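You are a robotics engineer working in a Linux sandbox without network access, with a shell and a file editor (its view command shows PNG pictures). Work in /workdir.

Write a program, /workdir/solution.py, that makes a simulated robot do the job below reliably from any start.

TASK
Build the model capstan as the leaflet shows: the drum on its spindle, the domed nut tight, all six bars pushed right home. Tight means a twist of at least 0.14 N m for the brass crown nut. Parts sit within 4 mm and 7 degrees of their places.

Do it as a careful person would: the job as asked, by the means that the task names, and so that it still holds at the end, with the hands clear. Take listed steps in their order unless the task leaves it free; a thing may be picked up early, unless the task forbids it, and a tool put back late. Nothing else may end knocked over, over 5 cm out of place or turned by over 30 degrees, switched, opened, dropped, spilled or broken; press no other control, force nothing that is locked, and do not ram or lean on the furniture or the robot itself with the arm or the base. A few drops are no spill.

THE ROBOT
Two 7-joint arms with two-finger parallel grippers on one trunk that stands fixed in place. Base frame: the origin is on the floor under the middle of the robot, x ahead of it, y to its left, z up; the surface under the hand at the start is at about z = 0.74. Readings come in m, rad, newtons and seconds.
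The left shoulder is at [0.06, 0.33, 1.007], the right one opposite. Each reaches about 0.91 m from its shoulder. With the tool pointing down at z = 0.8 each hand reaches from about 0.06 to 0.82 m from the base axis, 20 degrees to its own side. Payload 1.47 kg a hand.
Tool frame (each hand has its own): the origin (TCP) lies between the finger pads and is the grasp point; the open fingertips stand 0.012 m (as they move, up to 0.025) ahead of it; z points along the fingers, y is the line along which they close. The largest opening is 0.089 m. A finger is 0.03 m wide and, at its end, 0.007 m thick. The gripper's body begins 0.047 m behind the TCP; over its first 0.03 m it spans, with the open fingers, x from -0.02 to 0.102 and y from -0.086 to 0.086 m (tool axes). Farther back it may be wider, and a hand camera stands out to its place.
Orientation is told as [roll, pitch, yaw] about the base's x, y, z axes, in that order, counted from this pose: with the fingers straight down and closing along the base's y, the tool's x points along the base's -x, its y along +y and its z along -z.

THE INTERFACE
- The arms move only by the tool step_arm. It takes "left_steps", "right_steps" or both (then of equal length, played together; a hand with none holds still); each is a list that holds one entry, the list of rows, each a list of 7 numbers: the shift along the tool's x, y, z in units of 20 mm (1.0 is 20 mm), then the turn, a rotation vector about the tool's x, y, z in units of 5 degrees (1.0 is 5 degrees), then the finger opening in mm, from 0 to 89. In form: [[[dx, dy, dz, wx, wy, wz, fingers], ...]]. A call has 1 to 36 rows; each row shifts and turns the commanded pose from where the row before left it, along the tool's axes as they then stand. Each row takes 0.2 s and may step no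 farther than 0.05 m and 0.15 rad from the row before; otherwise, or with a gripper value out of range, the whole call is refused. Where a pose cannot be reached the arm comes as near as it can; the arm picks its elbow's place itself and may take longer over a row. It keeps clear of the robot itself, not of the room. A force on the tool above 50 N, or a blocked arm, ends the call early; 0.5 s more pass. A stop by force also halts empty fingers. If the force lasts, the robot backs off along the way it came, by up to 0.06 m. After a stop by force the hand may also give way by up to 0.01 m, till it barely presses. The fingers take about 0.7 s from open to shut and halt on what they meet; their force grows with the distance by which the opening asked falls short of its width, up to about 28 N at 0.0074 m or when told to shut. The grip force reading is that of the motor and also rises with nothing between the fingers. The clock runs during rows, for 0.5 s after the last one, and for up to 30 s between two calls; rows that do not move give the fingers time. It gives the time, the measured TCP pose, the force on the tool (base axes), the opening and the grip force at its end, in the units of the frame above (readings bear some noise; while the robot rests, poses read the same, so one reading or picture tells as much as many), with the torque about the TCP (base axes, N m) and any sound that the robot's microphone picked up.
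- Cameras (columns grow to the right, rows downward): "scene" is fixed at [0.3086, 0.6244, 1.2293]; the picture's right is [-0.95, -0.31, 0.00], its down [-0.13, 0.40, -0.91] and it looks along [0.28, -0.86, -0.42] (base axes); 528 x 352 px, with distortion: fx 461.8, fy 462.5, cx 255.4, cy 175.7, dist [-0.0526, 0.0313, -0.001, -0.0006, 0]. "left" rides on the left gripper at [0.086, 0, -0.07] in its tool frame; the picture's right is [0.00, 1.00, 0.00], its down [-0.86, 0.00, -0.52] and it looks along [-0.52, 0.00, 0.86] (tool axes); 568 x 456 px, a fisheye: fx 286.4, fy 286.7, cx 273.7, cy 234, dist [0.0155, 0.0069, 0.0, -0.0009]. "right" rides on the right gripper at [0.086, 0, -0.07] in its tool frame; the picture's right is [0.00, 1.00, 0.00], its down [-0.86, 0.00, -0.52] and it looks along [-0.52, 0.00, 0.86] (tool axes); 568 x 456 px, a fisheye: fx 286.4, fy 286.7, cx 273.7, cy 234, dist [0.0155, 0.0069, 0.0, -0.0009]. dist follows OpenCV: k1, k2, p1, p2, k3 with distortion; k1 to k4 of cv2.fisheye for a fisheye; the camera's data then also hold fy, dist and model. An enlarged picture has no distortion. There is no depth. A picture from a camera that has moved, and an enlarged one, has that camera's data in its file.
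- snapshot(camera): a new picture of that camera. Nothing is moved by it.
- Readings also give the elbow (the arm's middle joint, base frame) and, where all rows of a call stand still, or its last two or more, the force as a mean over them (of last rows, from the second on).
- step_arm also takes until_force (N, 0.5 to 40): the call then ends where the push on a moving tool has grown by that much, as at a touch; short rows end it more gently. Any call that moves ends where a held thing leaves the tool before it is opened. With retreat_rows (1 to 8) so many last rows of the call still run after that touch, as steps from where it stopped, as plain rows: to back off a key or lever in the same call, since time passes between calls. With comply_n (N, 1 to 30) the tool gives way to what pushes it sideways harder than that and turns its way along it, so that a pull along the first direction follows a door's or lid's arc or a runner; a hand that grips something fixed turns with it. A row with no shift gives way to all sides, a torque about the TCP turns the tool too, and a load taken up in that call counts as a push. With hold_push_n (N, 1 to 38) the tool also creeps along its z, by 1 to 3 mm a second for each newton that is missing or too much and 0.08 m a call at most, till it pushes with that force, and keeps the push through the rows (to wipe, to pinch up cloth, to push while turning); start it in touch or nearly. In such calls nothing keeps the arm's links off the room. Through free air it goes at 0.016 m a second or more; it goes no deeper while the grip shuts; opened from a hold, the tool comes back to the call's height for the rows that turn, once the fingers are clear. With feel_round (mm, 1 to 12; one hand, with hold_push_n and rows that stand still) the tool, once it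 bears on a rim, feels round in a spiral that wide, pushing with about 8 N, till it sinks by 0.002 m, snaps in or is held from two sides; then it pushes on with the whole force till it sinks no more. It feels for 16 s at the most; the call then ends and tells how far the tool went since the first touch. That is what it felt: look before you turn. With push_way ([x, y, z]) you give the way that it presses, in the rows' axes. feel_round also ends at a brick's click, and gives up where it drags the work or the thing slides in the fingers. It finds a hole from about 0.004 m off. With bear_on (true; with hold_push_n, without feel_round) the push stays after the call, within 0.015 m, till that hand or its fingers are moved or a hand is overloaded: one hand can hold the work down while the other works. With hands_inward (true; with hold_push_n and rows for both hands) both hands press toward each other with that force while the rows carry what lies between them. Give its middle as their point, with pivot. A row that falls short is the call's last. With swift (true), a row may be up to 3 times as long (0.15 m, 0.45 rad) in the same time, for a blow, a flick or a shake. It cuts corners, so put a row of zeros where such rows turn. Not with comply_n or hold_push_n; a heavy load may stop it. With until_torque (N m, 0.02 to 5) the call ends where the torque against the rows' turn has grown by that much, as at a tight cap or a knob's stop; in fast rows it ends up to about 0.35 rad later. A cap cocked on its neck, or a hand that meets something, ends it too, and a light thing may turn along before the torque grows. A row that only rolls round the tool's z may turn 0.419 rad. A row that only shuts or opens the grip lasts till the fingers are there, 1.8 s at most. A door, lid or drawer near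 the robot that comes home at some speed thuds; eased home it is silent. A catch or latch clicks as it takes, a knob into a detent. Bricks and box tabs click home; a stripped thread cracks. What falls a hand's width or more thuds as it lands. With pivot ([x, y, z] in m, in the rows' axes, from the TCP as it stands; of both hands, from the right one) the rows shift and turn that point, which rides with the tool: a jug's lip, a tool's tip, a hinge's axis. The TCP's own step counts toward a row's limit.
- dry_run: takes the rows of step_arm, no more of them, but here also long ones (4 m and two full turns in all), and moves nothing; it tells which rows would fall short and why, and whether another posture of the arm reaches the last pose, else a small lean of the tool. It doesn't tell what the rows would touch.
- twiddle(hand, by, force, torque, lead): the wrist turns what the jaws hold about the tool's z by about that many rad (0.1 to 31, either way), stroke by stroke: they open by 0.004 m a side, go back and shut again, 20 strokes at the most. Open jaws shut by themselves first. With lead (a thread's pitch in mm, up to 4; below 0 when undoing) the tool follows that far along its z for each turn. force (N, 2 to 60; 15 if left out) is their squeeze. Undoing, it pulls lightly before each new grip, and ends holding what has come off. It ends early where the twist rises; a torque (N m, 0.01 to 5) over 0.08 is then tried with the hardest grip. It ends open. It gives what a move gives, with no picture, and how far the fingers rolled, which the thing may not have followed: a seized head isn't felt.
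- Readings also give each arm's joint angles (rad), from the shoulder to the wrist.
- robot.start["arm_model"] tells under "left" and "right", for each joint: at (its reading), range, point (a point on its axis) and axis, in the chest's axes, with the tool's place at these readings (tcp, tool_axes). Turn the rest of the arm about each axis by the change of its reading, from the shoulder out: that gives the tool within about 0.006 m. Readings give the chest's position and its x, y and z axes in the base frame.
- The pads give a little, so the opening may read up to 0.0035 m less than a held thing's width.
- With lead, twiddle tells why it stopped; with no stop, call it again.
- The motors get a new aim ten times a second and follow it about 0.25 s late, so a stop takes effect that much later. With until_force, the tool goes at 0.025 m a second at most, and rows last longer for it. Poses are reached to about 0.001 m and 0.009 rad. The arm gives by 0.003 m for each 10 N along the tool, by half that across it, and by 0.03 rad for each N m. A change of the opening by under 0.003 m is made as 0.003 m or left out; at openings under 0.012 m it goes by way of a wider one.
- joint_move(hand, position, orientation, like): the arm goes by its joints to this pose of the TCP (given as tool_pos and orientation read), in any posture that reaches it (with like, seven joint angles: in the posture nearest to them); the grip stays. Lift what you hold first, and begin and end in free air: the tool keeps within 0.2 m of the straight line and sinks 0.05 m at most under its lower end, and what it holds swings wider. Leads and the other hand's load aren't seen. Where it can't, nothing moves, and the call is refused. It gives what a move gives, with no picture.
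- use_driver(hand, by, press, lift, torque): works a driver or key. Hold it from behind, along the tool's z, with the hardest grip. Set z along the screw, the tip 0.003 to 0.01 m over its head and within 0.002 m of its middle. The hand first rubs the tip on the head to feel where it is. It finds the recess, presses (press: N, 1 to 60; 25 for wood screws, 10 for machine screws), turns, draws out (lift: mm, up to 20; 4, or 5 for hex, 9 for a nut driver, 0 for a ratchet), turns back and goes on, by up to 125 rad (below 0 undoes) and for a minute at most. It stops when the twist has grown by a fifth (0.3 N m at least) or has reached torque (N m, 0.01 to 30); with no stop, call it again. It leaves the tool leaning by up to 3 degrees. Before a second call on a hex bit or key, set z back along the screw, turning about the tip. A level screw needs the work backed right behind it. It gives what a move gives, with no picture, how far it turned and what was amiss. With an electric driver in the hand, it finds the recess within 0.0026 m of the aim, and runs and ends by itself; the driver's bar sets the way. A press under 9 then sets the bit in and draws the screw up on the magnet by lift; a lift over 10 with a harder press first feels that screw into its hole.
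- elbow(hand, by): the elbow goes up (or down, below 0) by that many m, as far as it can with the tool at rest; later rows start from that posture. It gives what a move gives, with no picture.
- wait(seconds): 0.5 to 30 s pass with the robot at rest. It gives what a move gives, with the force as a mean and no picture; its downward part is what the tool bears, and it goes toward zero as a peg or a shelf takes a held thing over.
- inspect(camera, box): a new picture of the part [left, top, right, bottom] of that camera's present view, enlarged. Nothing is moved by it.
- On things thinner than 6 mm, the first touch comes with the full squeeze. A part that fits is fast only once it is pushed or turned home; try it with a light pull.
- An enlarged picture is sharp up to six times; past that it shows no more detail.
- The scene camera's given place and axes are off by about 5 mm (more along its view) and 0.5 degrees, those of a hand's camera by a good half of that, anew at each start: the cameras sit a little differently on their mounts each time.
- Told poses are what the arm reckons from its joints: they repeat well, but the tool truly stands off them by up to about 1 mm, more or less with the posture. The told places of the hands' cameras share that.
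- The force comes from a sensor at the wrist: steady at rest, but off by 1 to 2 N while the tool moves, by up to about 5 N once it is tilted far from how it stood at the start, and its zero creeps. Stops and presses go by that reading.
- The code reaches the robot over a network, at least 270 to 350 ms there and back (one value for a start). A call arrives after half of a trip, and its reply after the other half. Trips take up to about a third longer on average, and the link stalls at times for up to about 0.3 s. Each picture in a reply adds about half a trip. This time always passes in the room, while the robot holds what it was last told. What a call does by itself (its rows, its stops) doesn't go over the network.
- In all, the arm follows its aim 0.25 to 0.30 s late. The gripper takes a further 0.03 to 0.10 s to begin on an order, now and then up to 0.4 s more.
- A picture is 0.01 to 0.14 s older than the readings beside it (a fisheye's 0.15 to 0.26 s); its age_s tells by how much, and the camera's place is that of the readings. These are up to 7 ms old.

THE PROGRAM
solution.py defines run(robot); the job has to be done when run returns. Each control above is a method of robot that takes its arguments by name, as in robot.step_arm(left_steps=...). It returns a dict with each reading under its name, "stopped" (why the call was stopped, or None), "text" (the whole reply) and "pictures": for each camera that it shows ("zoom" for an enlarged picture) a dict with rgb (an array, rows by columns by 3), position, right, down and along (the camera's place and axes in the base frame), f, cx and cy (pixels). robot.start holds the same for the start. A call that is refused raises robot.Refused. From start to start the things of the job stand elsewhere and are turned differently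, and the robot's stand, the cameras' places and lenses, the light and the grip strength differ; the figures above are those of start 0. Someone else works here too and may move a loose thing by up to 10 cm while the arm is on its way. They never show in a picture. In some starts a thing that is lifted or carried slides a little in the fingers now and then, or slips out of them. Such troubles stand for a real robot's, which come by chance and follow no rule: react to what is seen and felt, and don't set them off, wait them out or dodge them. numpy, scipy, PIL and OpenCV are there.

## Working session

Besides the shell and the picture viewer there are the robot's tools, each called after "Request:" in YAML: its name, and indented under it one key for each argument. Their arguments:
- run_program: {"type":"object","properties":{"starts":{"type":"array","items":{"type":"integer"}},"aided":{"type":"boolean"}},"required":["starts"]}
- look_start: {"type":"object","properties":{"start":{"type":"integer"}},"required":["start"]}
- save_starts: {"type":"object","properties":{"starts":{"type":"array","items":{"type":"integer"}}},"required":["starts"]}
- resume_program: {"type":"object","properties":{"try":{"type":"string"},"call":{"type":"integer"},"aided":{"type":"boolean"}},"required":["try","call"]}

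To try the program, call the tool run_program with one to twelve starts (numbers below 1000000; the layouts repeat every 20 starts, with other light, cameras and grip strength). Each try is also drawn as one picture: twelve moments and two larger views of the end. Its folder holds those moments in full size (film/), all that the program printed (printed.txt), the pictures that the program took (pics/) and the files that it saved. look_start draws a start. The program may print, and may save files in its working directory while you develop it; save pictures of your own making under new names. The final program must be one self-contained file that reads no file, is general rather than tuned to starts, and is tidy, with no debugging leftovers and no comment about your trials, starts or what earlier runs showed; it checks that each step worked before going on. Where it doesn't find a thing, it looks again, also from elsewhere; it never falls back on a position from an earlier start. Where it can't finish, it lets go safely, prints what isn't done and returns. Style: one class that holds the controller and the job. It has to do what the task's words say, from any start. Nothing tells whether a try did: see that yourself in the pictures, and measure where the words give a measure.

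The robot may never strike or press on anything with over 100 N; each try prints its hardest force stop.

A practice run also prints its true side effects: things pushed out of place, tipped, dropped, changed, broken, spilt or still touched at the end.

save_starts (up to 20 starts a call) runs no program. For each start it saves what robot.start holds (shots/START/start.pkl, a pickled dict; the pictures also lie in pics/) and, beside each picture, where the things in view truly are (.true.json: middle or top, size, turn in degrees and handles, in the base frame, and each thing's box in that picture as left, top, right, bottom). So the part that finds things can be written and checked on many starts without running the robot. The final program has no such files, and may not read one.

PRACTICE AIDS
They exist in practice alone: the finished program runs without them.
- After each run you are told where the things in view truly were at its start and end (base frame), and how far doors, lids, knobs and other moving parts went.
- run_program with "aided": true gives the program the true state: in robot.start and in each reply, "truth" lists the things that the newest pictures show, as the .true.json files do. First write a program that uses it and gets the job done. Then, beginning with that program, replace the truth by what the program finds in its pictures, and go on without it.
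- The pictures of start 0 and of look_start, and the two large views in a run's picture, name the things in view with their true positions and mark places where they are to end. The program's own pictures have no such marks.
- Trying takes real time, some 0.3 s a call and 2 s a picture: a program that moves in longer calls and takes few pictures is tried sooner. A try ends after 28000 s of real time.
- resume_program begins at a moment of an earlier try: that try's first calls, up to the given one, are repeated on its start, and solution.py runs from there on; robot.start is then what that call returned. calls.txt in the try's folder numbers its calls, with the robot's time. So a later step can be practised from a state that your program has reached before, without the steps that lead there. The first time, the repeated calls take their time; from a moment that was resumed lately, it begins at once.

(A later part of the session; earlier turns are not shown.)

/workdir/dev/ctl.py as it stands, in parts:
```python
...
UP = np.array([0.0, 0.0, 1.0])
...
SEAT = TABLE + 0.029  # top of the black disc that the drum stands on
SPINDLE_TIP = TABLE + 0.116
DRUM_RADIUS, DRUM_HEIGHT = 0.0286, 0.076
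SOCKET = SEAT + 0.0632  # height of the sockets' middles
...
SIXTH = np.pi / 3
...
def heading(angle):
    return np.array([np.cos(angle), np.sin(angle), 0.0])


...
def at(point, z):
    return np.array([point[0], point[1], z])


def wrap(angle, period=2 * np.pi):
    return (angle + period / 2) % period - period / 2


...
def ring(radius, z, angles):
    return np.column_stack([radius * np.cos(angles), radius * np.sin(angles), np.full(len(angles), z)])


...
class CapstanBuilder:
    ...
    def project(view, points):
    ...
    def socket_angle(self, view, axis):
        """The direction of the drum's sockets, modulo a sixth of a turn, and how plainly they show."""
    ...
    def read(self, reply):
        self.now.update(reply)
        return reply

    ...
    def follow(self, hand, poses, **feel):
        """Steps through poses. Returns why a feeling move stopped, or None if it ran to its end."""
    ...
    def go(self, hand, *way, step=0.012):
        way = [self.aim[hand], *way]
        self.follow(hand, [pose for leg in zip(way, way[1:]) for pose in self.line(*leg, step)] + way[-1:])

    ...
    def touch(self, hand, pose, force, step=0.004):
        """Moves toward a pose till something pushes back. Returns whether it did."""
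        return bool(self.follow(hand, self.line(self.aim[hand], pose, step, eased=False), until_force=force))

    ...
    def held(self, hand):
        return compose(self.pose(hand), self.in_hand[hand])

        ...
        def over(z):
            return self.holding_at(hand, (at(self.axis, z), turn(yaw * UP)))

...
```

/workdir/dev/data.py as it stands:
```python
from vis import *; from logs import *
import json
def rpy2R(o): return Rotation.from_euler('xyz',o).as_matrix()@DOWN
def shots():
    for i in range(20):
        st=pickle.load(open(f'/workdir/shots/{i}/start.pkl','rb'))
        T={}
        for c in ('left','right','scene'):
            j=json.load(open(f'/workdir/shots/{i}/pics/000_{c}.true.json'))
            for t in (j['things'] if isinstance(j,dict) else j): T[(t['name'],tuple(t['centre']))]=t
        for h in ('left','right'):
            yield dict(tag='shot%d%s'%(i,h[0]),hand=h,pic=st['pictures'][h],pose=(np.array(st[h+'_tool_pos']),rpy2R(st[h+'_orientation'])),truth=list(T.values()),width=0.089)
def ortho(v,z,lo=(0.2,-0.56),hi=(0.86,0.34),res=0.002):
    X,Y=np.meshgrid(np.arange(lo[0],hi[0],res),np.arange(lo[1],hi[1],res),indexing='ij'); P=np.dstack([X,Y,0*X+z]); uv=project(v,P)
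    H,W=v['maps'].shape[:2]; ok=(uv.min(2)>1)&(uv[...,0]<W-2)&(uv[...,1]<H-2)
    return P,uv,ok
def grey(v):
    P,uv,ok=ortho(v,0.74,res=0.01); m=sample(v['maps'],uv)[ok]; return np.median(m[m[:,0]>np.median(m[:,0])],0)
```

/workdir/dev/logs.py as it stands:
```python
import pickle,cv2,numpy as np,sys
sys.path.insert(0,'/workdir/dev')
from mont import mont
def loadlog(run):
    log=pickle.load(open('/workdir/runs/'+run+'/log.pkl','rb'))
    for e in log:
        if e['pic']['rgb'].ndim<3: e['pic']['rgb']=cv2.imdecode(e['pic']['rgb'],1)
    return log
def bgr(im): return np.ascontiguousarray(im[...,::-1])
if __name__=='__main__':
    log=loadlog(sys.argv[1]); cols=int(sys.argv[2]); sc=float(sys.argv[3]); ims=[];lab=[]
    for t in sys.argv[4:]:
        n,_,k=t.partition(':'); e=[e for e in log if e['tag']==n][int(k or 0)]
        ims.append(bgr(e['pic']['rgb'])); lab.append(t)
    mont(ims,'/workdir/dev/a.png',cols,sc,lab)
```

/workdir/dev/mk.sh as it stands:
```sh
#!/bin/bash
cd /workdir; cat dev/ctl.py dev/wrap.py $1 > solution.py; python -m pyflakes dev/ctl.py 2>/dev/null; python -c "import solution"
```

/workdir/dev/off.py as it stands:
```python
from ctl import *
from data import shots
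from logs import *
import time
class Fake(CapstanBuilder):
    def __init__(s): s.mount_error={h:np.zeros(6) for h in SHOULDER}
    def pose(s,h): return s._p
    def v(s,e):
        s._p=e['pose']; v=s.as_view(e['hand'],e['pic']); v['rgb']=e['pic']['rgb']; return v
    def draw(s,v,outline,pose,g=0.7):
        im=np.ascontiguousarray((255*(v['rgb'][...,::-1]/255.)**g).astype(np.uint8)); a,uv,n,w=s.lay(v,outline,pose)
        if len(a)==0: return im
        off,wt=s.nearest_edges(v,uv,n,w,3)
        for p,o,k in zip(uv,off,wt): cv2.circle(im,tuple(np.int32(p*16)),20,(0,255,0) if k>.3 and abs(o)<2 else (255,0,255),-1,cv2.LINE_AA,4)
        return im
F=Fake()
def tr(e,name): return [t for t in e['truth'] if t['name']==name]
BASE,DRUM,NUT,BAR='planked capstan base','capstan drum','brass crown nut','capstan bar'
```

```bash
cd /workdir; ls runs/018_start13; cat > dev/ev.sh <<'E'
#!/bin/bash
# compact event view
grep -v "find_nut nut q0.[0-4]" /workdir/runs/$1/events.txt | sed -E 's/stopped in row ([0-9]+) \((left|right) hand\):[ a-z]*/r\1 /; s/ tilt 0\/0.0//; s/ +/ /g; s/\[ /[/g' | cut -c1-${2:-150}
E
chmod +x dev/ev.sh; for s in 2 7 14; do echo == $s; dev/ev.sh 018_start$s | grep -E "BARS|pushed|PROBLEM|>|socket|held \[" | cut -c1-130 | awk '{printf "%s | ", $0} /BARS/{print ""}'; done
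```

```text
calls.txt
events.txt
film
film.png
log.pkl
pics
printed.txt
solution.py
== 2
 43.0 held [32.2 0.3 59.3] slid [0.3 0.3 1.5] [0.4 3.7 -0. ] |  53.8 > touch r16 [0.6363, -0.0257, 0.8955] [0.9, -0.1, -0.2] |  59.9 > lower_on_spindle the left tool went since the first touch: [0.0, 0.0003, -0.006] / r5 , or is held from two sides; the com |  61.4 > touch r3 [0.6366, -0.0251, 0.888] [-1.2, 1.1, -1.2] |  70.0 > lower_on_spindle the left tool went since the first touch: [0.0013, -0.0003, -0.043] / r5 , or is held from two sides; the |  71.6 > touch r3 [0.6382, -0.0251, 0.835] [-0.3, 0.6, 0.2] |  130.3 held [0.7 0.2 26.5] slid [0.6 0.2 -0.9] [0. 0. 0.] |  139.4 > touch r7 [0.6382, -0.0238, 0.879] [0.8, 0.1, 0.6] |  220.2 > mount_nut fingers rolled: 16.406 / strokes: 6 [0.6381, -0.0238, 0.8765] [-0.4, 0.0, 0.3] |  301.2 > mount_nut fingers rolled: 16.581 / strokes: 6 [0.6381, -0.0234, 0.8742] [-0.1, 0.3, 0.2] |  355.9 > mount_nut fingers rolled: 4.625 / strokes: 4 / stopped: the twist at the wrist rose to the torque asked for [0.638, -0.02 |  369.9 BARS [] planks 39 | 
 395.9 socket q0.95 err 1.0 |  400.0 held [-0.9 0.5 14.7] slid [-0.4 0.5 0. ] [0. -0.6 0.1] |  408.9 > touch r8 [0.6602, -0.1037, 0.8477] [-0.3, 0.1, 0.1] |  414.2 socket q0.95 err 1.3 |  418.3 held [-1.1 0.4 14.5] slid [-0.3 -0.1 -0.2] [-0. -0. 0.2] |  425.9 > touch r8 [0.6601, -0.1037, 0.8478] [-0.5, 0.3, 0.2] |  431.2 socket q0.90 err 1.2 |  435.4 held [-1. 0.7 15.1] slid [0.1 0.3 0.7] [-0. -0. 0.] |  446.1 > touch r15 [0.6577, -0.088, 0.8482] [0.2, -0.9, -0.1] |  456.0 > touch r4 [0.5935, -0.0742, 0.8484] [-0.6, 0.1, -0.3] |  456.0 pushed 0.9 |  465.1 BARS [(21, 66.5)] planks 39 | 
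 493.2 socket q0.59 err -1.4 |  497.4 held [-0.9 0.4 14.3] slid [-0.2 0.4 -1. ] [0. -0.5 -0. ] |  508.0 > touch r16 [0.6599, -0.0869, 0.8478] [0.5, -1.1, 0.7] |  517.9 > touch r4 [0.5939, -0.0738, 0.8473] [-0.4, 0.2, 0.3] |  517.9 pushed 0.3 |  527.2 BARS [(21, 66.4), (-41, 66.9)] planks 39 | 
 555.0 socket q0.58 err -1.9 |  559.3 held [0.5 0.1 14.6] slid [1. 0.1 -0.3] [-0. -1. -0.2] |  568.3 > touch r8 [0.6628, -0.1031, 0.8469] [-0.2, -0.9, -0.5] |  573.6 socket q0.57 err -1.6 |  577.8 held [0.7 0.4 14.6] slid [0.2 0.2 0.1] [0. -0.1 -0. ] |  586.7 > touch r8 [0.6628, -0.1033, 0.8462] [0.4, -1.0, -0.5] |  591.8 socket q0.60 err -2.0 |  596.0 held [0.2 0.3 14.4] slid [-0.5 -0.1 -0.2] [0. -0. 0.1] |  606.2 > touch r15 [0.6573, -0.0864, 0.8477] [0.8, -1.3, 0.9] |  616.0 > touch r4 [0.5939, -0.0723, 0.8474] [0.1, -0.3, 1.1] |  616.0 pushed 1.1 |  625.4 BARS [(20, 66.4), (-98, 66.9), (-37, 66.7)] planks 39 | 
 651.0 socket q0.56 err -0.8 |  655.2 held [-0.5 0.4 13.9] slid [-0.8 0.4 -1. ] [-0. 0.3 0.1] |  664.3 > touch r8 [0.6638, -0.1048, 0.8459] [0.2, -0.7, -0.2] |  669.4 socket q0.57 err -1.5 |  673.5 held [-0.5 0.5 14. ] slid [0. 0.1 0.1] [-0. -0.1 0.1] |  679.9 > touch r8 [0.663, -0.1031, 0.8473] [-0.5, 0.1, -0.3] |  685.3 socket q0.57 err -0.8 |  689.4 held [-0.3 0.4 14.4] slid [0.2 -0.1 0.4] [-0. -0.3 0. ] |  700.0 > touch r15 [0.658, -0.0875, 0.8478] [0.2, -0.7, -0.4] |  709.7 > touch r3 [0.5937, -0.0743, 0.8477] [-0.6, -0.4, -0.3] |  709.7 pushed 0.3 |  718.7 BARS [(20, 66.6), (-156, 67.0), (-96, 66.9), (-38, 66.5)] planks 39 | 
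 747.8 socket q0.57 err -1.5 |  751.9 held [0.4 0.5 14.1] slid [0. 0.5 -0.8] [0. -0.4 -0.2] |  762.4 > touch r15 [0.6595, -0.0861, 0.847] [0.6, -1.4, 0.3] |  772.2 > touch r4 [0.5937, -0.0727, 0.847] [-0.9, -1.2, 2.9] |  772.2 pushed 0.2 |  781.6 BARS [(20, 66.2), (143, 66.3), (-157, 66.8), (-97, 66.7), (-38, 66.7)] planks 39 | 
 811.6 socket q0.57 err -1.8 |  815.8 held [-0.3 0.1 13.9] slid [0.2 0.1 -1.1] [-0. -0.2 -0.1] |  824.7 > touch r8 [0.6629, -0.1028, 0.847] [-0.3, 0.9, 1.6] |  830.0 socket q0.56 err -1.1 |  834.2 held [-0.5 0.5 13.8] slid [-0.2 0.4 -0.1] [-0. -0.3 -0.2] |  843.9 > touch r11 [0.6606, -0.0949, 0.8469] [-0.6, 0.1, 0.0] |  849.6 socket q0.56 err -1.8 |  853.8 held [-0.6 0.1 14.2] slid [-0. -0.4 0.4] [-0. -0.2 0.1] |  864.5 > touch r16 [0.6566, -0.0879, 0.8471] [0.2, -0.7, -0.5] |  883.0 > touch r6 [0.648, -0.0895, 0.8472] [0.0, -0.9, -0.7] |  883.0 pushed 1.4 |  890.4 BARS [(13, 66.6), (71, 66.1), (130, 66.9), (-172, 67.0), (-111, 66.9), (-48, 66.7)] planks 39 | 
== 7
 42.2 held [32.6 -0.4 57.7] slid [0.3 -0.4 0.2] [0.1 0.3 0. ] |  50.8 > touch r9 [0.5807, -0.0082, 0.9108] [-0.1, 0.2, -0.7] |  73.4 > lower_on_spindle the left tool went since the first touch: [-0.0048, 0.0064, -0.001] [0.5757, -0.0013, 0.8343] [-1.0, -4.9 |  74.9 > touch r3 [0.5756, -0.0013, 0.8342] [-0.1, -0.2, 0.6] |  130.3 held [0.6 -0.8 27.2] slid [0.3 -0.8 -0.3] [0. 0. 0.] |  138.5 > touch r7 [0.5755, -0.0008, 0.8797] [-0.1, -0.5, -1.0] |  217.2 > mount_nut fingers rolled: 16.581 / strokes: 6 [0.5753, -0.0027, 0.8757] [-0.6, -0.3, 0.3] |  297.3 > mount_nut fingers rolled: 16.755 / strokes: 6 [0.5769, -0.0024, 0.8739] [-0.4, -0.2, 0.5] |  348.9 > mount_nut fingers rolled: 4.241 / strokes: 4 / stopped: the twist at the wrist rose to the torque asked for [0.5771, -0.0 |  362.3 BARS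 [] planks 36 | 
 385.1 socket q0.78 err 0.1 |  389.0 held [0.9 -0.4 15.1] slid [0.9 -0.4 0.2] [-0. -0.7 0.2] |  397.1 > touch r7 [0.5566, -0.0826, 0.8466] [-0.9, -0.6, 0.5] |  402.4 socket q0.79 err -0.9 |  406.3 held [0.5 0. 15.5] slid [-0.4 0.4 0.4] [-0. -0. -0.1] |  414.3 > touch r6 [0.5576, -0.0826, 0.8465] [-0.5, -0.1, 0.4] |  419.6 socket q0.75 err -1.5 |  423.5 held [0.5 0.1 15.4] slid [-0. 0.1 -0.2] [-0. 0.2 -0.1] |  431.5 > touch r6 [0.5582, -0.0816, 0.848] [-0.7, 0.6, 0.1] |  437.0 socket q0.73 err -1.3 |  440.9 held [0.7 -0.3 15.2] slid [0.2 -0.4 -0.2] [-0. -0.2 0.2] |  448.9 > touch r7 [0.558, -0.0827, 0.8467] [-0.9, -0.5, 0.4] |  454.2 socket q0.68 err -1.4 |  458.1 held [0.6 -0.5 15.1] slid [-0.1 -0.2 -0.1] [-0. -0. -0.1] |  467.9 > touch r15 [0.5619, -0.065, 0.8485] [-1.2, -0.6, 0.1] |  477.6 > touch r4 [0.5373, -0.0535, 0.8487] [-1.5, -0.1, 0.2] |  477.6 pushed 0.8 |  486.5 BARS [(20, 66.5)] planks 36 | 
 513.0 socket q0.60 err -1.4 |  516.9 held [-0.1 -0.7 14.4] slid [0.3 -0.7 -0.7] [-0. -0.6 0.2] |  523.9 > touch r8 [0.6056, -0.0778, 0.8471] [-1.2, -0.1, 0.3] |  529.0 socket q0.60 err -1.7 |  532.9 held [0.3 -0.9 14.5] slid [0.3 -0.1 0.1] [0. 0. -0.1] |  541.1 > touch r8 [0.6051, -0.0788, 0.847] [-1.3, -0.1, 1.1] |  546.2 socket q0.63 err -1.3 |  549.7 held [0.2 -0.7 14.1] slid [-0.1 0.2 -0.4] [-0. -0. -0.2] |  559.7 > touch r16 [0.5964, -0.0647, 0.8475] [-1.0, -0.8, 0.4] |  569.4 > touch r4 [0.5369, -0.0537, 0.8473] [-1.3, -0.5, 0.4] |  569.4 pushed 0.6 |  578.1 BARS [(20, 66.5), (-39, 66.5)] planks 36 | 
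 604.7 socket q0.62 err -1.4 |  608.7 held [-0.2 -0.6 14.2] slid [0.4 -0.6 -0.8] [-0. -0.2 0. ] |  616.8 > touch r8 [0.6049, -0.0807, 0.8458] [-0.7, -0.3, 0.3] |  621.7 socket q0.60 err -1.6 |  625.6 held [-0.3 -0.7 14.3] slid [-0.1 -0.1 0.1] [0. -0. -0.1] |  633.9 > touch r8 [0.6041, -0.079, 0.8472] [-1.4, 0.3, 0.8] |  639.0 socket q0.65 err -1.1 |  642.9 held [-0.2 -0.8 14.6] slid [0.1 -0.1 0.3] [-0. -0.1 0. ] |  653.0 > touch r16 [0.5981, -0.0644, 0.8479] [-0.4, -0.4, 0.6] |  662.6 > touch r4 [0.5366, -0.0538, 0.8476] [-1.8, -0.6, 0.4] |  662.6 pushed 0.9 |  671.4 BARS [(20, 66.9), (-100, 66.7), (-40, 66.9)] planks 36 | 
 697.9 socket q0.60 err -1.0 |  701.8 held [-0.3 -0.4 14.1] slid [-0.1 -0.4 -0.8] [-0. -0.2 0. ] |  710.0 > touch r8 [0.6047, -0.0791, 0.847] [-1.6, 0.5, 2.5] |  715.1 socket q0.60 err -0.9 |  719.1 held [-0.1 -0.9 14.9] slid [0.2 -0.5 0.8] [0. 0.2 -0. ] |  727.4 > touch r9 [0.602, -0.0754, 0.8479] [-1.9, 0.2, 1.0] |  732.9 socket q0.62 err -1.0 |  736.8 held [-0.3 -0.8 15. ] slid [-0.2 0.2 0. ] [0. -0.4 -0. ] |  746.7 > touch r15 [0.597, -0.0648, 0.8483] [-1.3, -0.5, 0.3] |  756.4 > touch r4 [0.5364, -0.054, 0.8481] [-1.5, -0.2, 0.6] |  756.4 pushed 1.2 |  765.1 BARS [(20, 66.6), (-160, 66.6), (-100, 66.5), (-40, 66.5)] planks 36 | 
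 793.0 socket q0.60 err -1.7 |  796.9 held [-0.2 -0.7 12.1] slid [-0.1 -0.7 -2.6] [0. 1.7 -0. ] |  801.6 > touch r9 [0.6044, -0.0774, 0.8452] [-1.5, -0.6, 1.6] |  806.6 socket q0.63 err -1.4 |  810.6 held [0.2 -0.9 13.1] slid [0.5 -0.3 1. ] [-0. 0.1 -0. ] |  820.0 > touch r14 [0.6003, -0.0663, 0.8459] [-1.9, 0.8, 1.3] |  825.7 socket q0.61 err -1.2 |  829.6 held [0.1 -0.8 13.1] slid [-0.1 0.2 -0. ] [0. -0. -0.1] |  839.7 > touch r16 [0.5971, -0.063, 0.846] [-1.2, -0.3, 1.0] |  849.3 > touch r4 [0.5368, -0.0523, 0.8461] [-0.2, -0.1, 0.6] |  849.3 pushed 0.8 |  858.8 BARS [(19, 66.6), (138, 66.3), (-161, 66.7), (-101, 66.7), (-41, 66.6)] planks 36 | 
 887.5 socket q0.60 err -1.9 |  891.5 held [0.4 -1. 12.3] slid [0.3 -1. -2.8] [0. 1.2 0.1] |  896.7 > touch r12 [0.5995, -0.0709, 0.8446] [-1.5, 0.6, 1.2] |  902.2 socket q0.62 err -1.7 |  905.8 held [1.1 -0.9 14.2] slid [0.7 0.1 1.9] [0. 0.3 -0.1] |  915.9 > touch r16 [0.5954, -0.0627, 0.8471] [-0.8, 0.0, 0.8] |  933.9 > touch r6 [0.5824, -0.065, 0.847] [-0.5, -0.2, 0.8] |  933.9 pushed 1.9 |  941.4 BARS [(4, 66.7), (63, 66.4), (124, 66.8), (-177, 67.1), (-118, 67.1), (-57, 66.7)] planks 36 | 
== 14
 40.9 held [32.1 -0.3 59.9] slid [0.7 -0.3 1.2] [-0.3 4.2 0. ] |  51.4 > touch r14 [0.5337, -0.1101, 0.8986] [0.6, 0.2, 0.2] |  58.4 > lower_on_spindle the left tool went since the first touch: [0.0017, -0.0005, -0.0083] / r5 , or is held from two sides; th |  59.9 > touch r3 [0.5356, -0.1099, 0.8887] [-1.9, 1.2, -0.9] |  67.5 > lower_on_spindle the left tool went since the first touch: [0.0014, -0.0003, -0.0455] / r5 , or is held from two sides; th |  68.9 > touch r3 [0.5373, -0.11, 0.8353] [-0.6, 0.5, 1.0] |  126.0 held [0.7 -0.1 26.4] slid [0.5 -0.1 -0.9] [0. 0. -0.] |  134.7 > touch r7 [0.5372, -0.1099, 0.8792] [0.1, 0.2, 0.2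] |  213.6 > mount_nut fingers rolled: 16.406 / strokes: 6 [0.5376, -0.1099, 0.8767] [-0.2, 0.3, -0.2] |  289.6 > mount_nut fingers rolled: 16.581 / strokes: 6 [0.5372, -0.1098, 0.8742] [0.1, 0.2, 0.2] |  344.6 > mount_nut fingers rolled: 4.747 / strokes: 4 / stopped: the twist at the wrist rose to the torque asked for [0.5373, -0.1 |  359.8 BARS [] planks 89 | 
 383.2 socket q0.74 err -1.4 |  387.0 held [-0.3 -0.2 13.7] slid [0.3 -0.2 -0.8] [-0. -0.4 0.1] |  397.3 > touch r15 [0.5212, -0.1751, 0.8466] [0.1, -0.8, 0.3] |  407.1 > touch r4 [0.4905, -0.1578, 0.8466] [-0.7, 0.0, 0.2] |  407.1 pushed 0.6 |  416.3 BARS [(20, 66.8)] planks 89 | 
 439.8 socket q0.50 err -2.0 |  443.9 held [-0. -0.1 13.5] slid [0.3 -0.1 -1.1] [0. -0.5 -0.1] |  453.1 > touch r9 [0.5597, -0.1901, 0.8464] [0.6, -0.7, 1.2] |  458.5 socket q0.56 err -2.3 |  462.6 held [-0. 0.1 13.3] slid [0. 0.2 -0.2] [0. -0. -0.2] |  470.2 > touch r7 [0.5595, -0.1912, 0.8453] [1.1, -0.6, 0.0] |  475.5 socket q0.54 err -2.2 |  479.7 held [-0.2 -0.4 13.8] slid [-0.2 -0.5 0.5] [-0. 0.1 0.1] |  490.3 > touch r16 [0.5555, -0.1745, 0.8469] [0.7, -0.5, -0.5] |  500.2 > touch r4 [0.4905, -0.1572, 0.8469] [0.1, -0.3, -0.5] |  500.2 pushed 0.8 |  509.4 BARS [(20, 66.7), (-41, 66.9)] planks 89 | 
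 531.5 socket q0.53 err -1.6 |  535.6 held [0.1 -0. 13.4] slid [0.6 -0. -1.2] [0. -0.1 -0.1] |  540.7 > touch r8 [0.5552, -0.1903, 0.8462] [0.2, 0.4, 0.4] |  546.0 socket q0.53 err -1.8 |  550.1 held [0.3 -0.1 13.2] slid [0.2 -0. -0.2] [-0. -0.4 -0. ] |  556.4 > touch r8 [0.5552, -0.1903, 0.8463] [0.5, 0.1, 0.0] |  561.6 socket q0.54 err -1.1 |  565.7 held [0.1 -0.2 15.2] slid [-0.2 -0.1 2. ] [-0. 0.4 -0.1] |  576.3 > touch r16 [0.5502, -0.1752, 0.8476] [0.7, -1.0, -0.5] |  586.1 > touch r3 [0.4907, -0.1568, 0.8475] [0.3, -0.3, -0.3] |  586.1 pushed 0.4 |  595.3 BARS [(19, 66.8), (-99, 66.8), (-39, 66.8)] planks 89 | 
 622.9 socket q0.50 err -1.7 |  627.1 held [0.3 0.1 13.7] slid [0.6 0.1 -1.2] [-0. -0.3 -0.1] |  637.5 > touch r15 [0.5536, -0.1746, 0.8469] [0.5, -0.9, -0.2] |  647.0 > touch r2 [0.4908, -0.157, 0.847] [0.7, -0.5, 0.2] |  647.0 pushed 0.5 |  656.0 BARS [(19, 66.9), (-158, 66.5), (-98, 66.4), (-38, 66.8)] planks 89 | 
 684.2 socket q0.52 err -1.4 |  688.4 held [0.9 -0.1 13.6] slid [0.5 -0.1 -1.1] [-0. -0.6 -0.1] |  697.5 > touch r8 [0.5577, -0.1906, 0.8455] [1.1, -0.9, -0.6] |  702.7 socket q0.50 err -1.8 |  707.0 held [0.9 0. 13.5] slid [0. 0.1 -0.1] [0. 0.1 -0.2] |  716.1 > touch r9 [0.5587, -0.1882, 0.8467] [0.9, 0.1, 0.3] |  721.4 socket q0.51 err -1.7 |  725.6 held [1.2 -0.3 13.7] slid [0.2 -0.3 0.1] [-0. -0.3 -0. ] |  736.3 > touch r15 [0.5517, -0.1742, 0.8472] [1.3, -0.6, -0.1] |  746.5 > touch r4 [0.4906, -0.1561, 0.847] [1.1, -0.3, 0.2] |  746.5 pushed 0.9 |  756.0 BARS [(19, 67.0), (142, 66.7), (-159, 66.2), (-98, 66.6), (-38, 66.8)] planks 89 | 
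 782.7 socket q0.52 err -1.7 |  786.9 held [0.2 0.2 15.4] slid [0.1 0.2 0.4] [0. 0.2 -0.1] |  795.9 > touch r8 [0.5564, -0.1897, 0.8481] [0.8, 0.3, 1.9] |  801.2 socket q0.53 err -1.9 |  805.4 held [0.2 -0.3 15.3] slid [0. -0.5 -0.2] [0. -0.5 0.1] |  814.6 > touch r8 [0.5549, -0.191, 0.848] [0.7, -0.7, 0.1] |  819.9 socket q0.54 err -1.8 |  824.1 held [0.2 -0.4 14.9] slid [-0. -0.1 -0.4] [-0. 0.2 -0.1] |  834.8 > touch r16 [0.5514, -0.1747, 0.8487] [1.2, -0.4, -0.4] |  853.0 > touch r5 [0.536, -0.176, 0.8485] [0.9, -0.6, -0.3] |  853.0 pushed 1.8 |  860.5 BARS [(5, 67.3), (64, 67.3), (123, 67.3), (-179, 67.3), (-119, 67.2), (-56, 66.8)] planks 89 | 
```

```bash
cd /workdir; dev/ev.sh 018_start13 | head -42
```

```text
 3.6 #3 find_base capstan q0.18 [0.7049 -0.0023 0.7688] err [-1.4 2.5 0.2] 
 3.6 #3 find_base disc q0.95 [0.7049 -0.0023 0.7687] err [-1.4 2.5 0.3] 
 3.6 #4 drum_is_seated capstan q0.18 [0.7051 -0.0025 0.7685] err [-1.6 2.3 0.5] 
 3.6 #6 find_drum drum q0.79 [0.6434 0.1865 0.7397] err [-1.1 3.4 0.3] 
 18.4 #9 calibrate drum q0.68 [0.6427 0.1846 0.74 ] err [-0.3 1.6 -0. ] [-0.1 -0.7 0.3 -0. 2.5 -0. ]
 24.9 #10 close_up drum q0.74 [0.6431 0.1843 0.7399] err [-0.4 1.2 0.4] 
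 36.6 > go r7 ; the commanded pose is now the measured one [0.643, 0.1845, 0.9334] [-0.4, -0.3, -0.1]
 36.6 PROBLEM the part slipped out of the fingers ['mount_drum', 'sight_base', 'travel', 'go', 'follow']
 38.3 #12 find_base capstan q0.17 [0.7044 -0.0046 0.7688] err [-0.4 0.2 0.4] 
 38.3 #12 find_base disc q0.96 [0.7049 -0.0053 0.7678] err [-0.2 -0.5 1.4] 
 38.3 #13 drum_is_seated capstan q0.17 [0.7042 -0.0044 0.769 ] err [-0.3 0.5 0.2] 
 38.3 #15 find_drum drum q0.80 [0.6501 0.1884 0.7395] err [-0.2 1.3 0.6] 
 43.7 #16 close_up drum q0.76 [0.65 0.1885 0.7396] err [-0.2 1.4 0.5] 
 60.2 #17 sight_base disc q0.94 [0.7038 -0.0041 0.769 ] err [0.1 0.9 -0.1] 
 60.2 #18 sight_held drum q0.54 [0.7062 -0.0056 0.8774] err [-0.5 1.4 -0.2] tilt 0/0.4 
 60.2 #18 sight_held drum q0.32 [0.7046 -0.0055 0.8728] err [3.1 1.5 3.1] tilt 0/8.7 
 60.2 #18 sight_held drum q0.41 [0.7104 -0.0052 0.8822] err [-6.4 1.4 -2.4] tilt 0/7.0 
 60.2 #18 sight_held drum q0.34 [0.7031 -0.0059 0.8731] err [4.3 1.3 2.1] tilt 0/8.8 
 60.2 #18 sight_held drum q0.24 [0.7114 -0.0051 0.8783] err [-5.5 1.5 1.5] tilt 0/16.5 
 60.2 held [31.4 -0.1 56.9] slid [-0.7 -0.1 -0.7] [0.1 0.4 0. ]
 70.7 > touch r15 [0.703, -0.0036, 0.8916] [0.1, -1.0, -1.5]
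 95.2 > lower_on_spindle the left tool went since the first touch: [-0.0027, 0.006, -0.0004] [0.7008, 0.0026, 0.8343] [3.5, -2.8, 4.2]
 96.7 > touch r3 [0.7008, 0.0029, 0.8343] [1.9, -1.6, 0.3]
 100.9 #20 find_base capstan q0.86 [0.7017 0.0028 0.7683] err [-0.4 1.8 1. ] 
 100.9 #21 drum_is_seated capstan q0.82 [0.7016 0.0029 0.7685] err [-0.3 1.8 0.8] 
 114.4 #22 sight_base capstan q0.64 [0.7007 0.0027 0.7688] err [-1.8 0.1 0.2] 
 118.4 #23 sight_base capstan q0.53 [0.7006 0.0025 0.7688] err [-0.9 1.2 0.3] 
 146.2 #26 calibrate capstan q0.82 [0.6849 -0.0053 0.769 ] err [-0.6 0.4 -0. ] [0.3 0.1 -2.5 0. 2.7 0. ]
 150.7 #27 sight_base capstan q0.78 [0.6849 -0.0054 0.7692] err [-0.6 0.1 -0.2] 
 150.7 #28 nut_height dome q0.01 [0.6849 -0.0054 0.8477] err [-71.5 -200.6 -108.8] 
 150.7 #30 find_nut nut q0.99 [0.4924 -0.0968 0.7395] err [-2.3 0.4 0.5] 
 150.7 shine 0.99
 157.2 #31 close_up nut q0.87 [0.4934 -0.0976 0.7401] err [-1.4 -0.5 -0.1] 
 173.7 #32 sight_base capstan q0.69 [0.685 -0.0056 0.7691] err [-0.4 -0.1 -0.1] 
 173.7 #33 sight_held nut q0.80 [0.6805 -0.0084 0.8772] err [-0.5 -0.6 -0.2] tilt 1/0.3 
 173.7 held [0.9 -0.8 26.3] slid [0.9 -0.8 -1.3] [0. 0. 0.]
 182.5 > touch r8 [0.6845, -0.005, 0.8793] [0.6, 0.4, 0.4]
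 187.9 #34 sight_base capstan q0.73 [0.6851 -0.0056 0.7692] err [-0.4 -0.1 -0.2] 
 187.9 #35 nut_height dome q0.62 [0.6849 -0.0056 0.8526] err [-0.4 0. -0.6] 
 259.4 > mount_nut fingers rolled: 16.406 / strokes: 6 [0.6845, -0.0056, 0.8773] [0.3, 0.0, 0.0]
 266.1 #36 sight_base capstan q0.78 [0.6855 -0.0057 0.7692] err [-0.3 -0.5 -0.2] 
 266.1 #37 nut_height dome q0.63 [0.6854 -0.0057 0.8503] err [-0.2 -0.5 -0.3] 
```

```bash
cd /workdir/dev; cat > s1.py <<'E'
from off import *
import ctl
items=[]
for s in (0,2,7,9,13,14):
    log=loadlog('018_start%d'%s)
    for i,e in enumerate(log[:-1]):
        if e['tag']=='sight_base' and log[i+1]['tag']=='sight_held' and log[i+1]['fits'][0][0]=='bar_outline':
            F.mount_error[e['hand']]=e['error']; items.append((s,F.v(e),at(e['fits'][0][2][0],SEAT),np.radians(tr(e,DRUM)[0]['yaw'])))
for R in (0.0286,0.028,0.0275,0.027,0.0265):
    ctl.DRUM_RADIUS=R; E=np.array([(np.degrees(wrap(a-y,SIXTH)),q) for s,v,ax,y in items for a,q in [F.socket_angle(v,ax)]])
    print(R,len(E),E.mean(0).round(2),E.std(0).round(2),np.abs(E[:,0]).max().round(1))
s,v,ax,y=items[3]; im=np.ascontiguousarray((255*(v['rgb'][...,::-1]/255.)**.5).astype(np.uint8))
for k in range(6):
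  for R,c in((0.0286,(0,255,0)),):
    for d in(-1,1):
        for z in(-.005,.005):
            a=y+k*SIXTH; P=at(ax,SOCKET+z)+np.sqrt(R*R-.0055**2)*heading(a)+d*.0055*heading(a+np.pi/2)
            if heading(a)@(v['eye']-ax)>0: cv2.circle(im,tuple(np.int32(F.project(v,P)*16)),24,c,-1,cv2.LINE_AA,4)
cv2.imwrite('a.png',cv2.resize(im,None,fx=1.6,fy=1.6))
E
python s1.py
```

```text
0.0286 72 [-1.3   0.61] [0.73 0.1 ] 2.2
0.028 72 [-0.45  0.66] [0.41 0.15] 1.4
0.0275 72 [0.3  0.65] [0.39 0.15] 1.4
0.027 72 [1.08 0.58] [0.64 0.05] 2.0
0.0265 72 [1.89 0.53] [1.01 0.05] 3.0
```

View /workdir/dev/a.png

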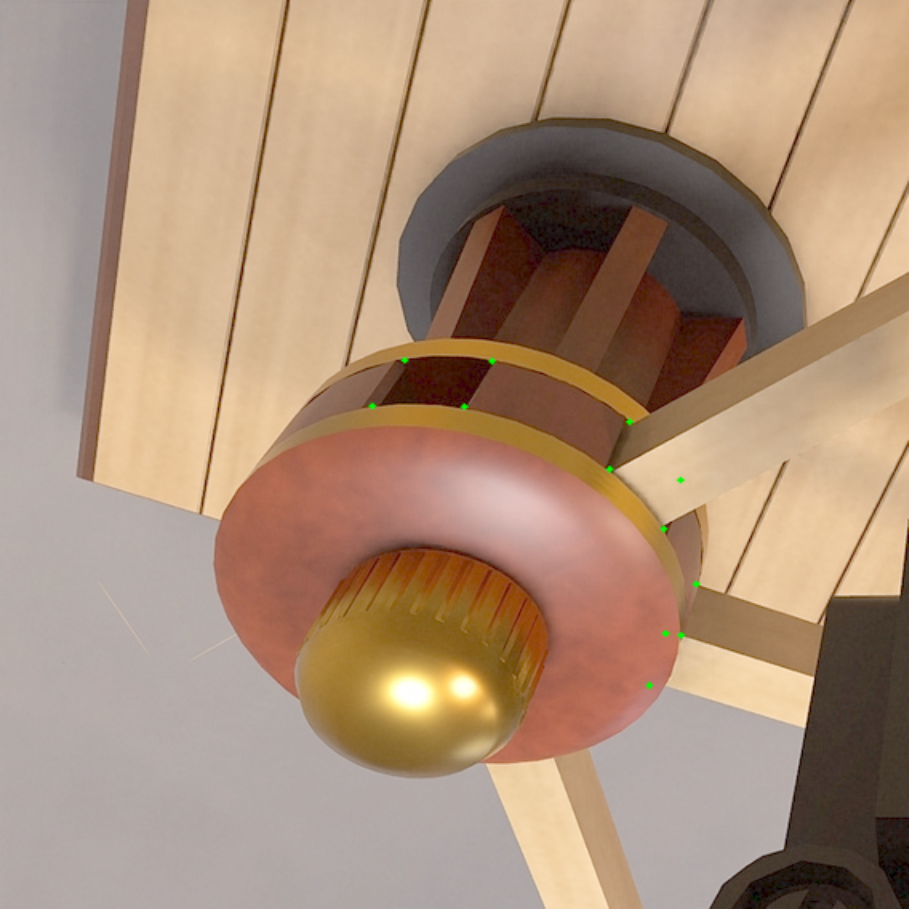

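```bash
cd /workdir/dev; cat > ed.py <<'E'
s=open('/workdir/dev/ctl.py').read()
def rep(a,b):
    global s
    assert s.count(a)==1,(s.count(a),a)
    s=s.replace(a,b)
def cut(a,b,new):
    global s
    i=s.index(a); j=s.index(b,i); s=s[:i]+new+s[j:]
def save(): open('/workdir/dev/ctl.py','w').write(s)
E
python - <<'E'
import ed
from ed import rep,cut,save
rep("ring(DRUM_RADIUS, SOCKET + z, angles)","ring(SOCKET_MOUTH, SOCKET + z, angles)")
rep("np.arcsin(0.0055 / DRUM_RADIUS)","np.arcsin(0.0055 / SOCKET_MOUTH)")
rep("NUT_TIGHT =","SOCKET_MOUTH = 0.0277  # from the drum's axis\nNUT_TIGHT =")
rep("for lift in (0, 0, 0.001, -0.001, 0.002):","for lift in (0.0008, 0.0017, 0, 0.0008, 0.0026, -0.001):")
cut("        for _ in range(3):\n            place, axes = self.aim[hand]","        place, axes = self.aim[hand]\n        self.go(hand, (at(place, over(SPINDLE_TIP + 0.02)",'''        for _ in range(8):
            place, axes = self.aim[hand]
            self.touch(hand, (at(place, over(seat - 0.008)[0][2]), axes), 5, 0.003)
            if self.held(hand)[0][2] < seat + slack:
                return True
            if place[2] - self.aim[hand][0][2] < 0.0015:
                self.follow(hand, [self.aim[hand]] * 5, hold_push_n=6, feel_round=3, push_way=(axes.T @ -UP).tolist())
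''')
save()
E
./mk.sh
```

```text
(no output)
```

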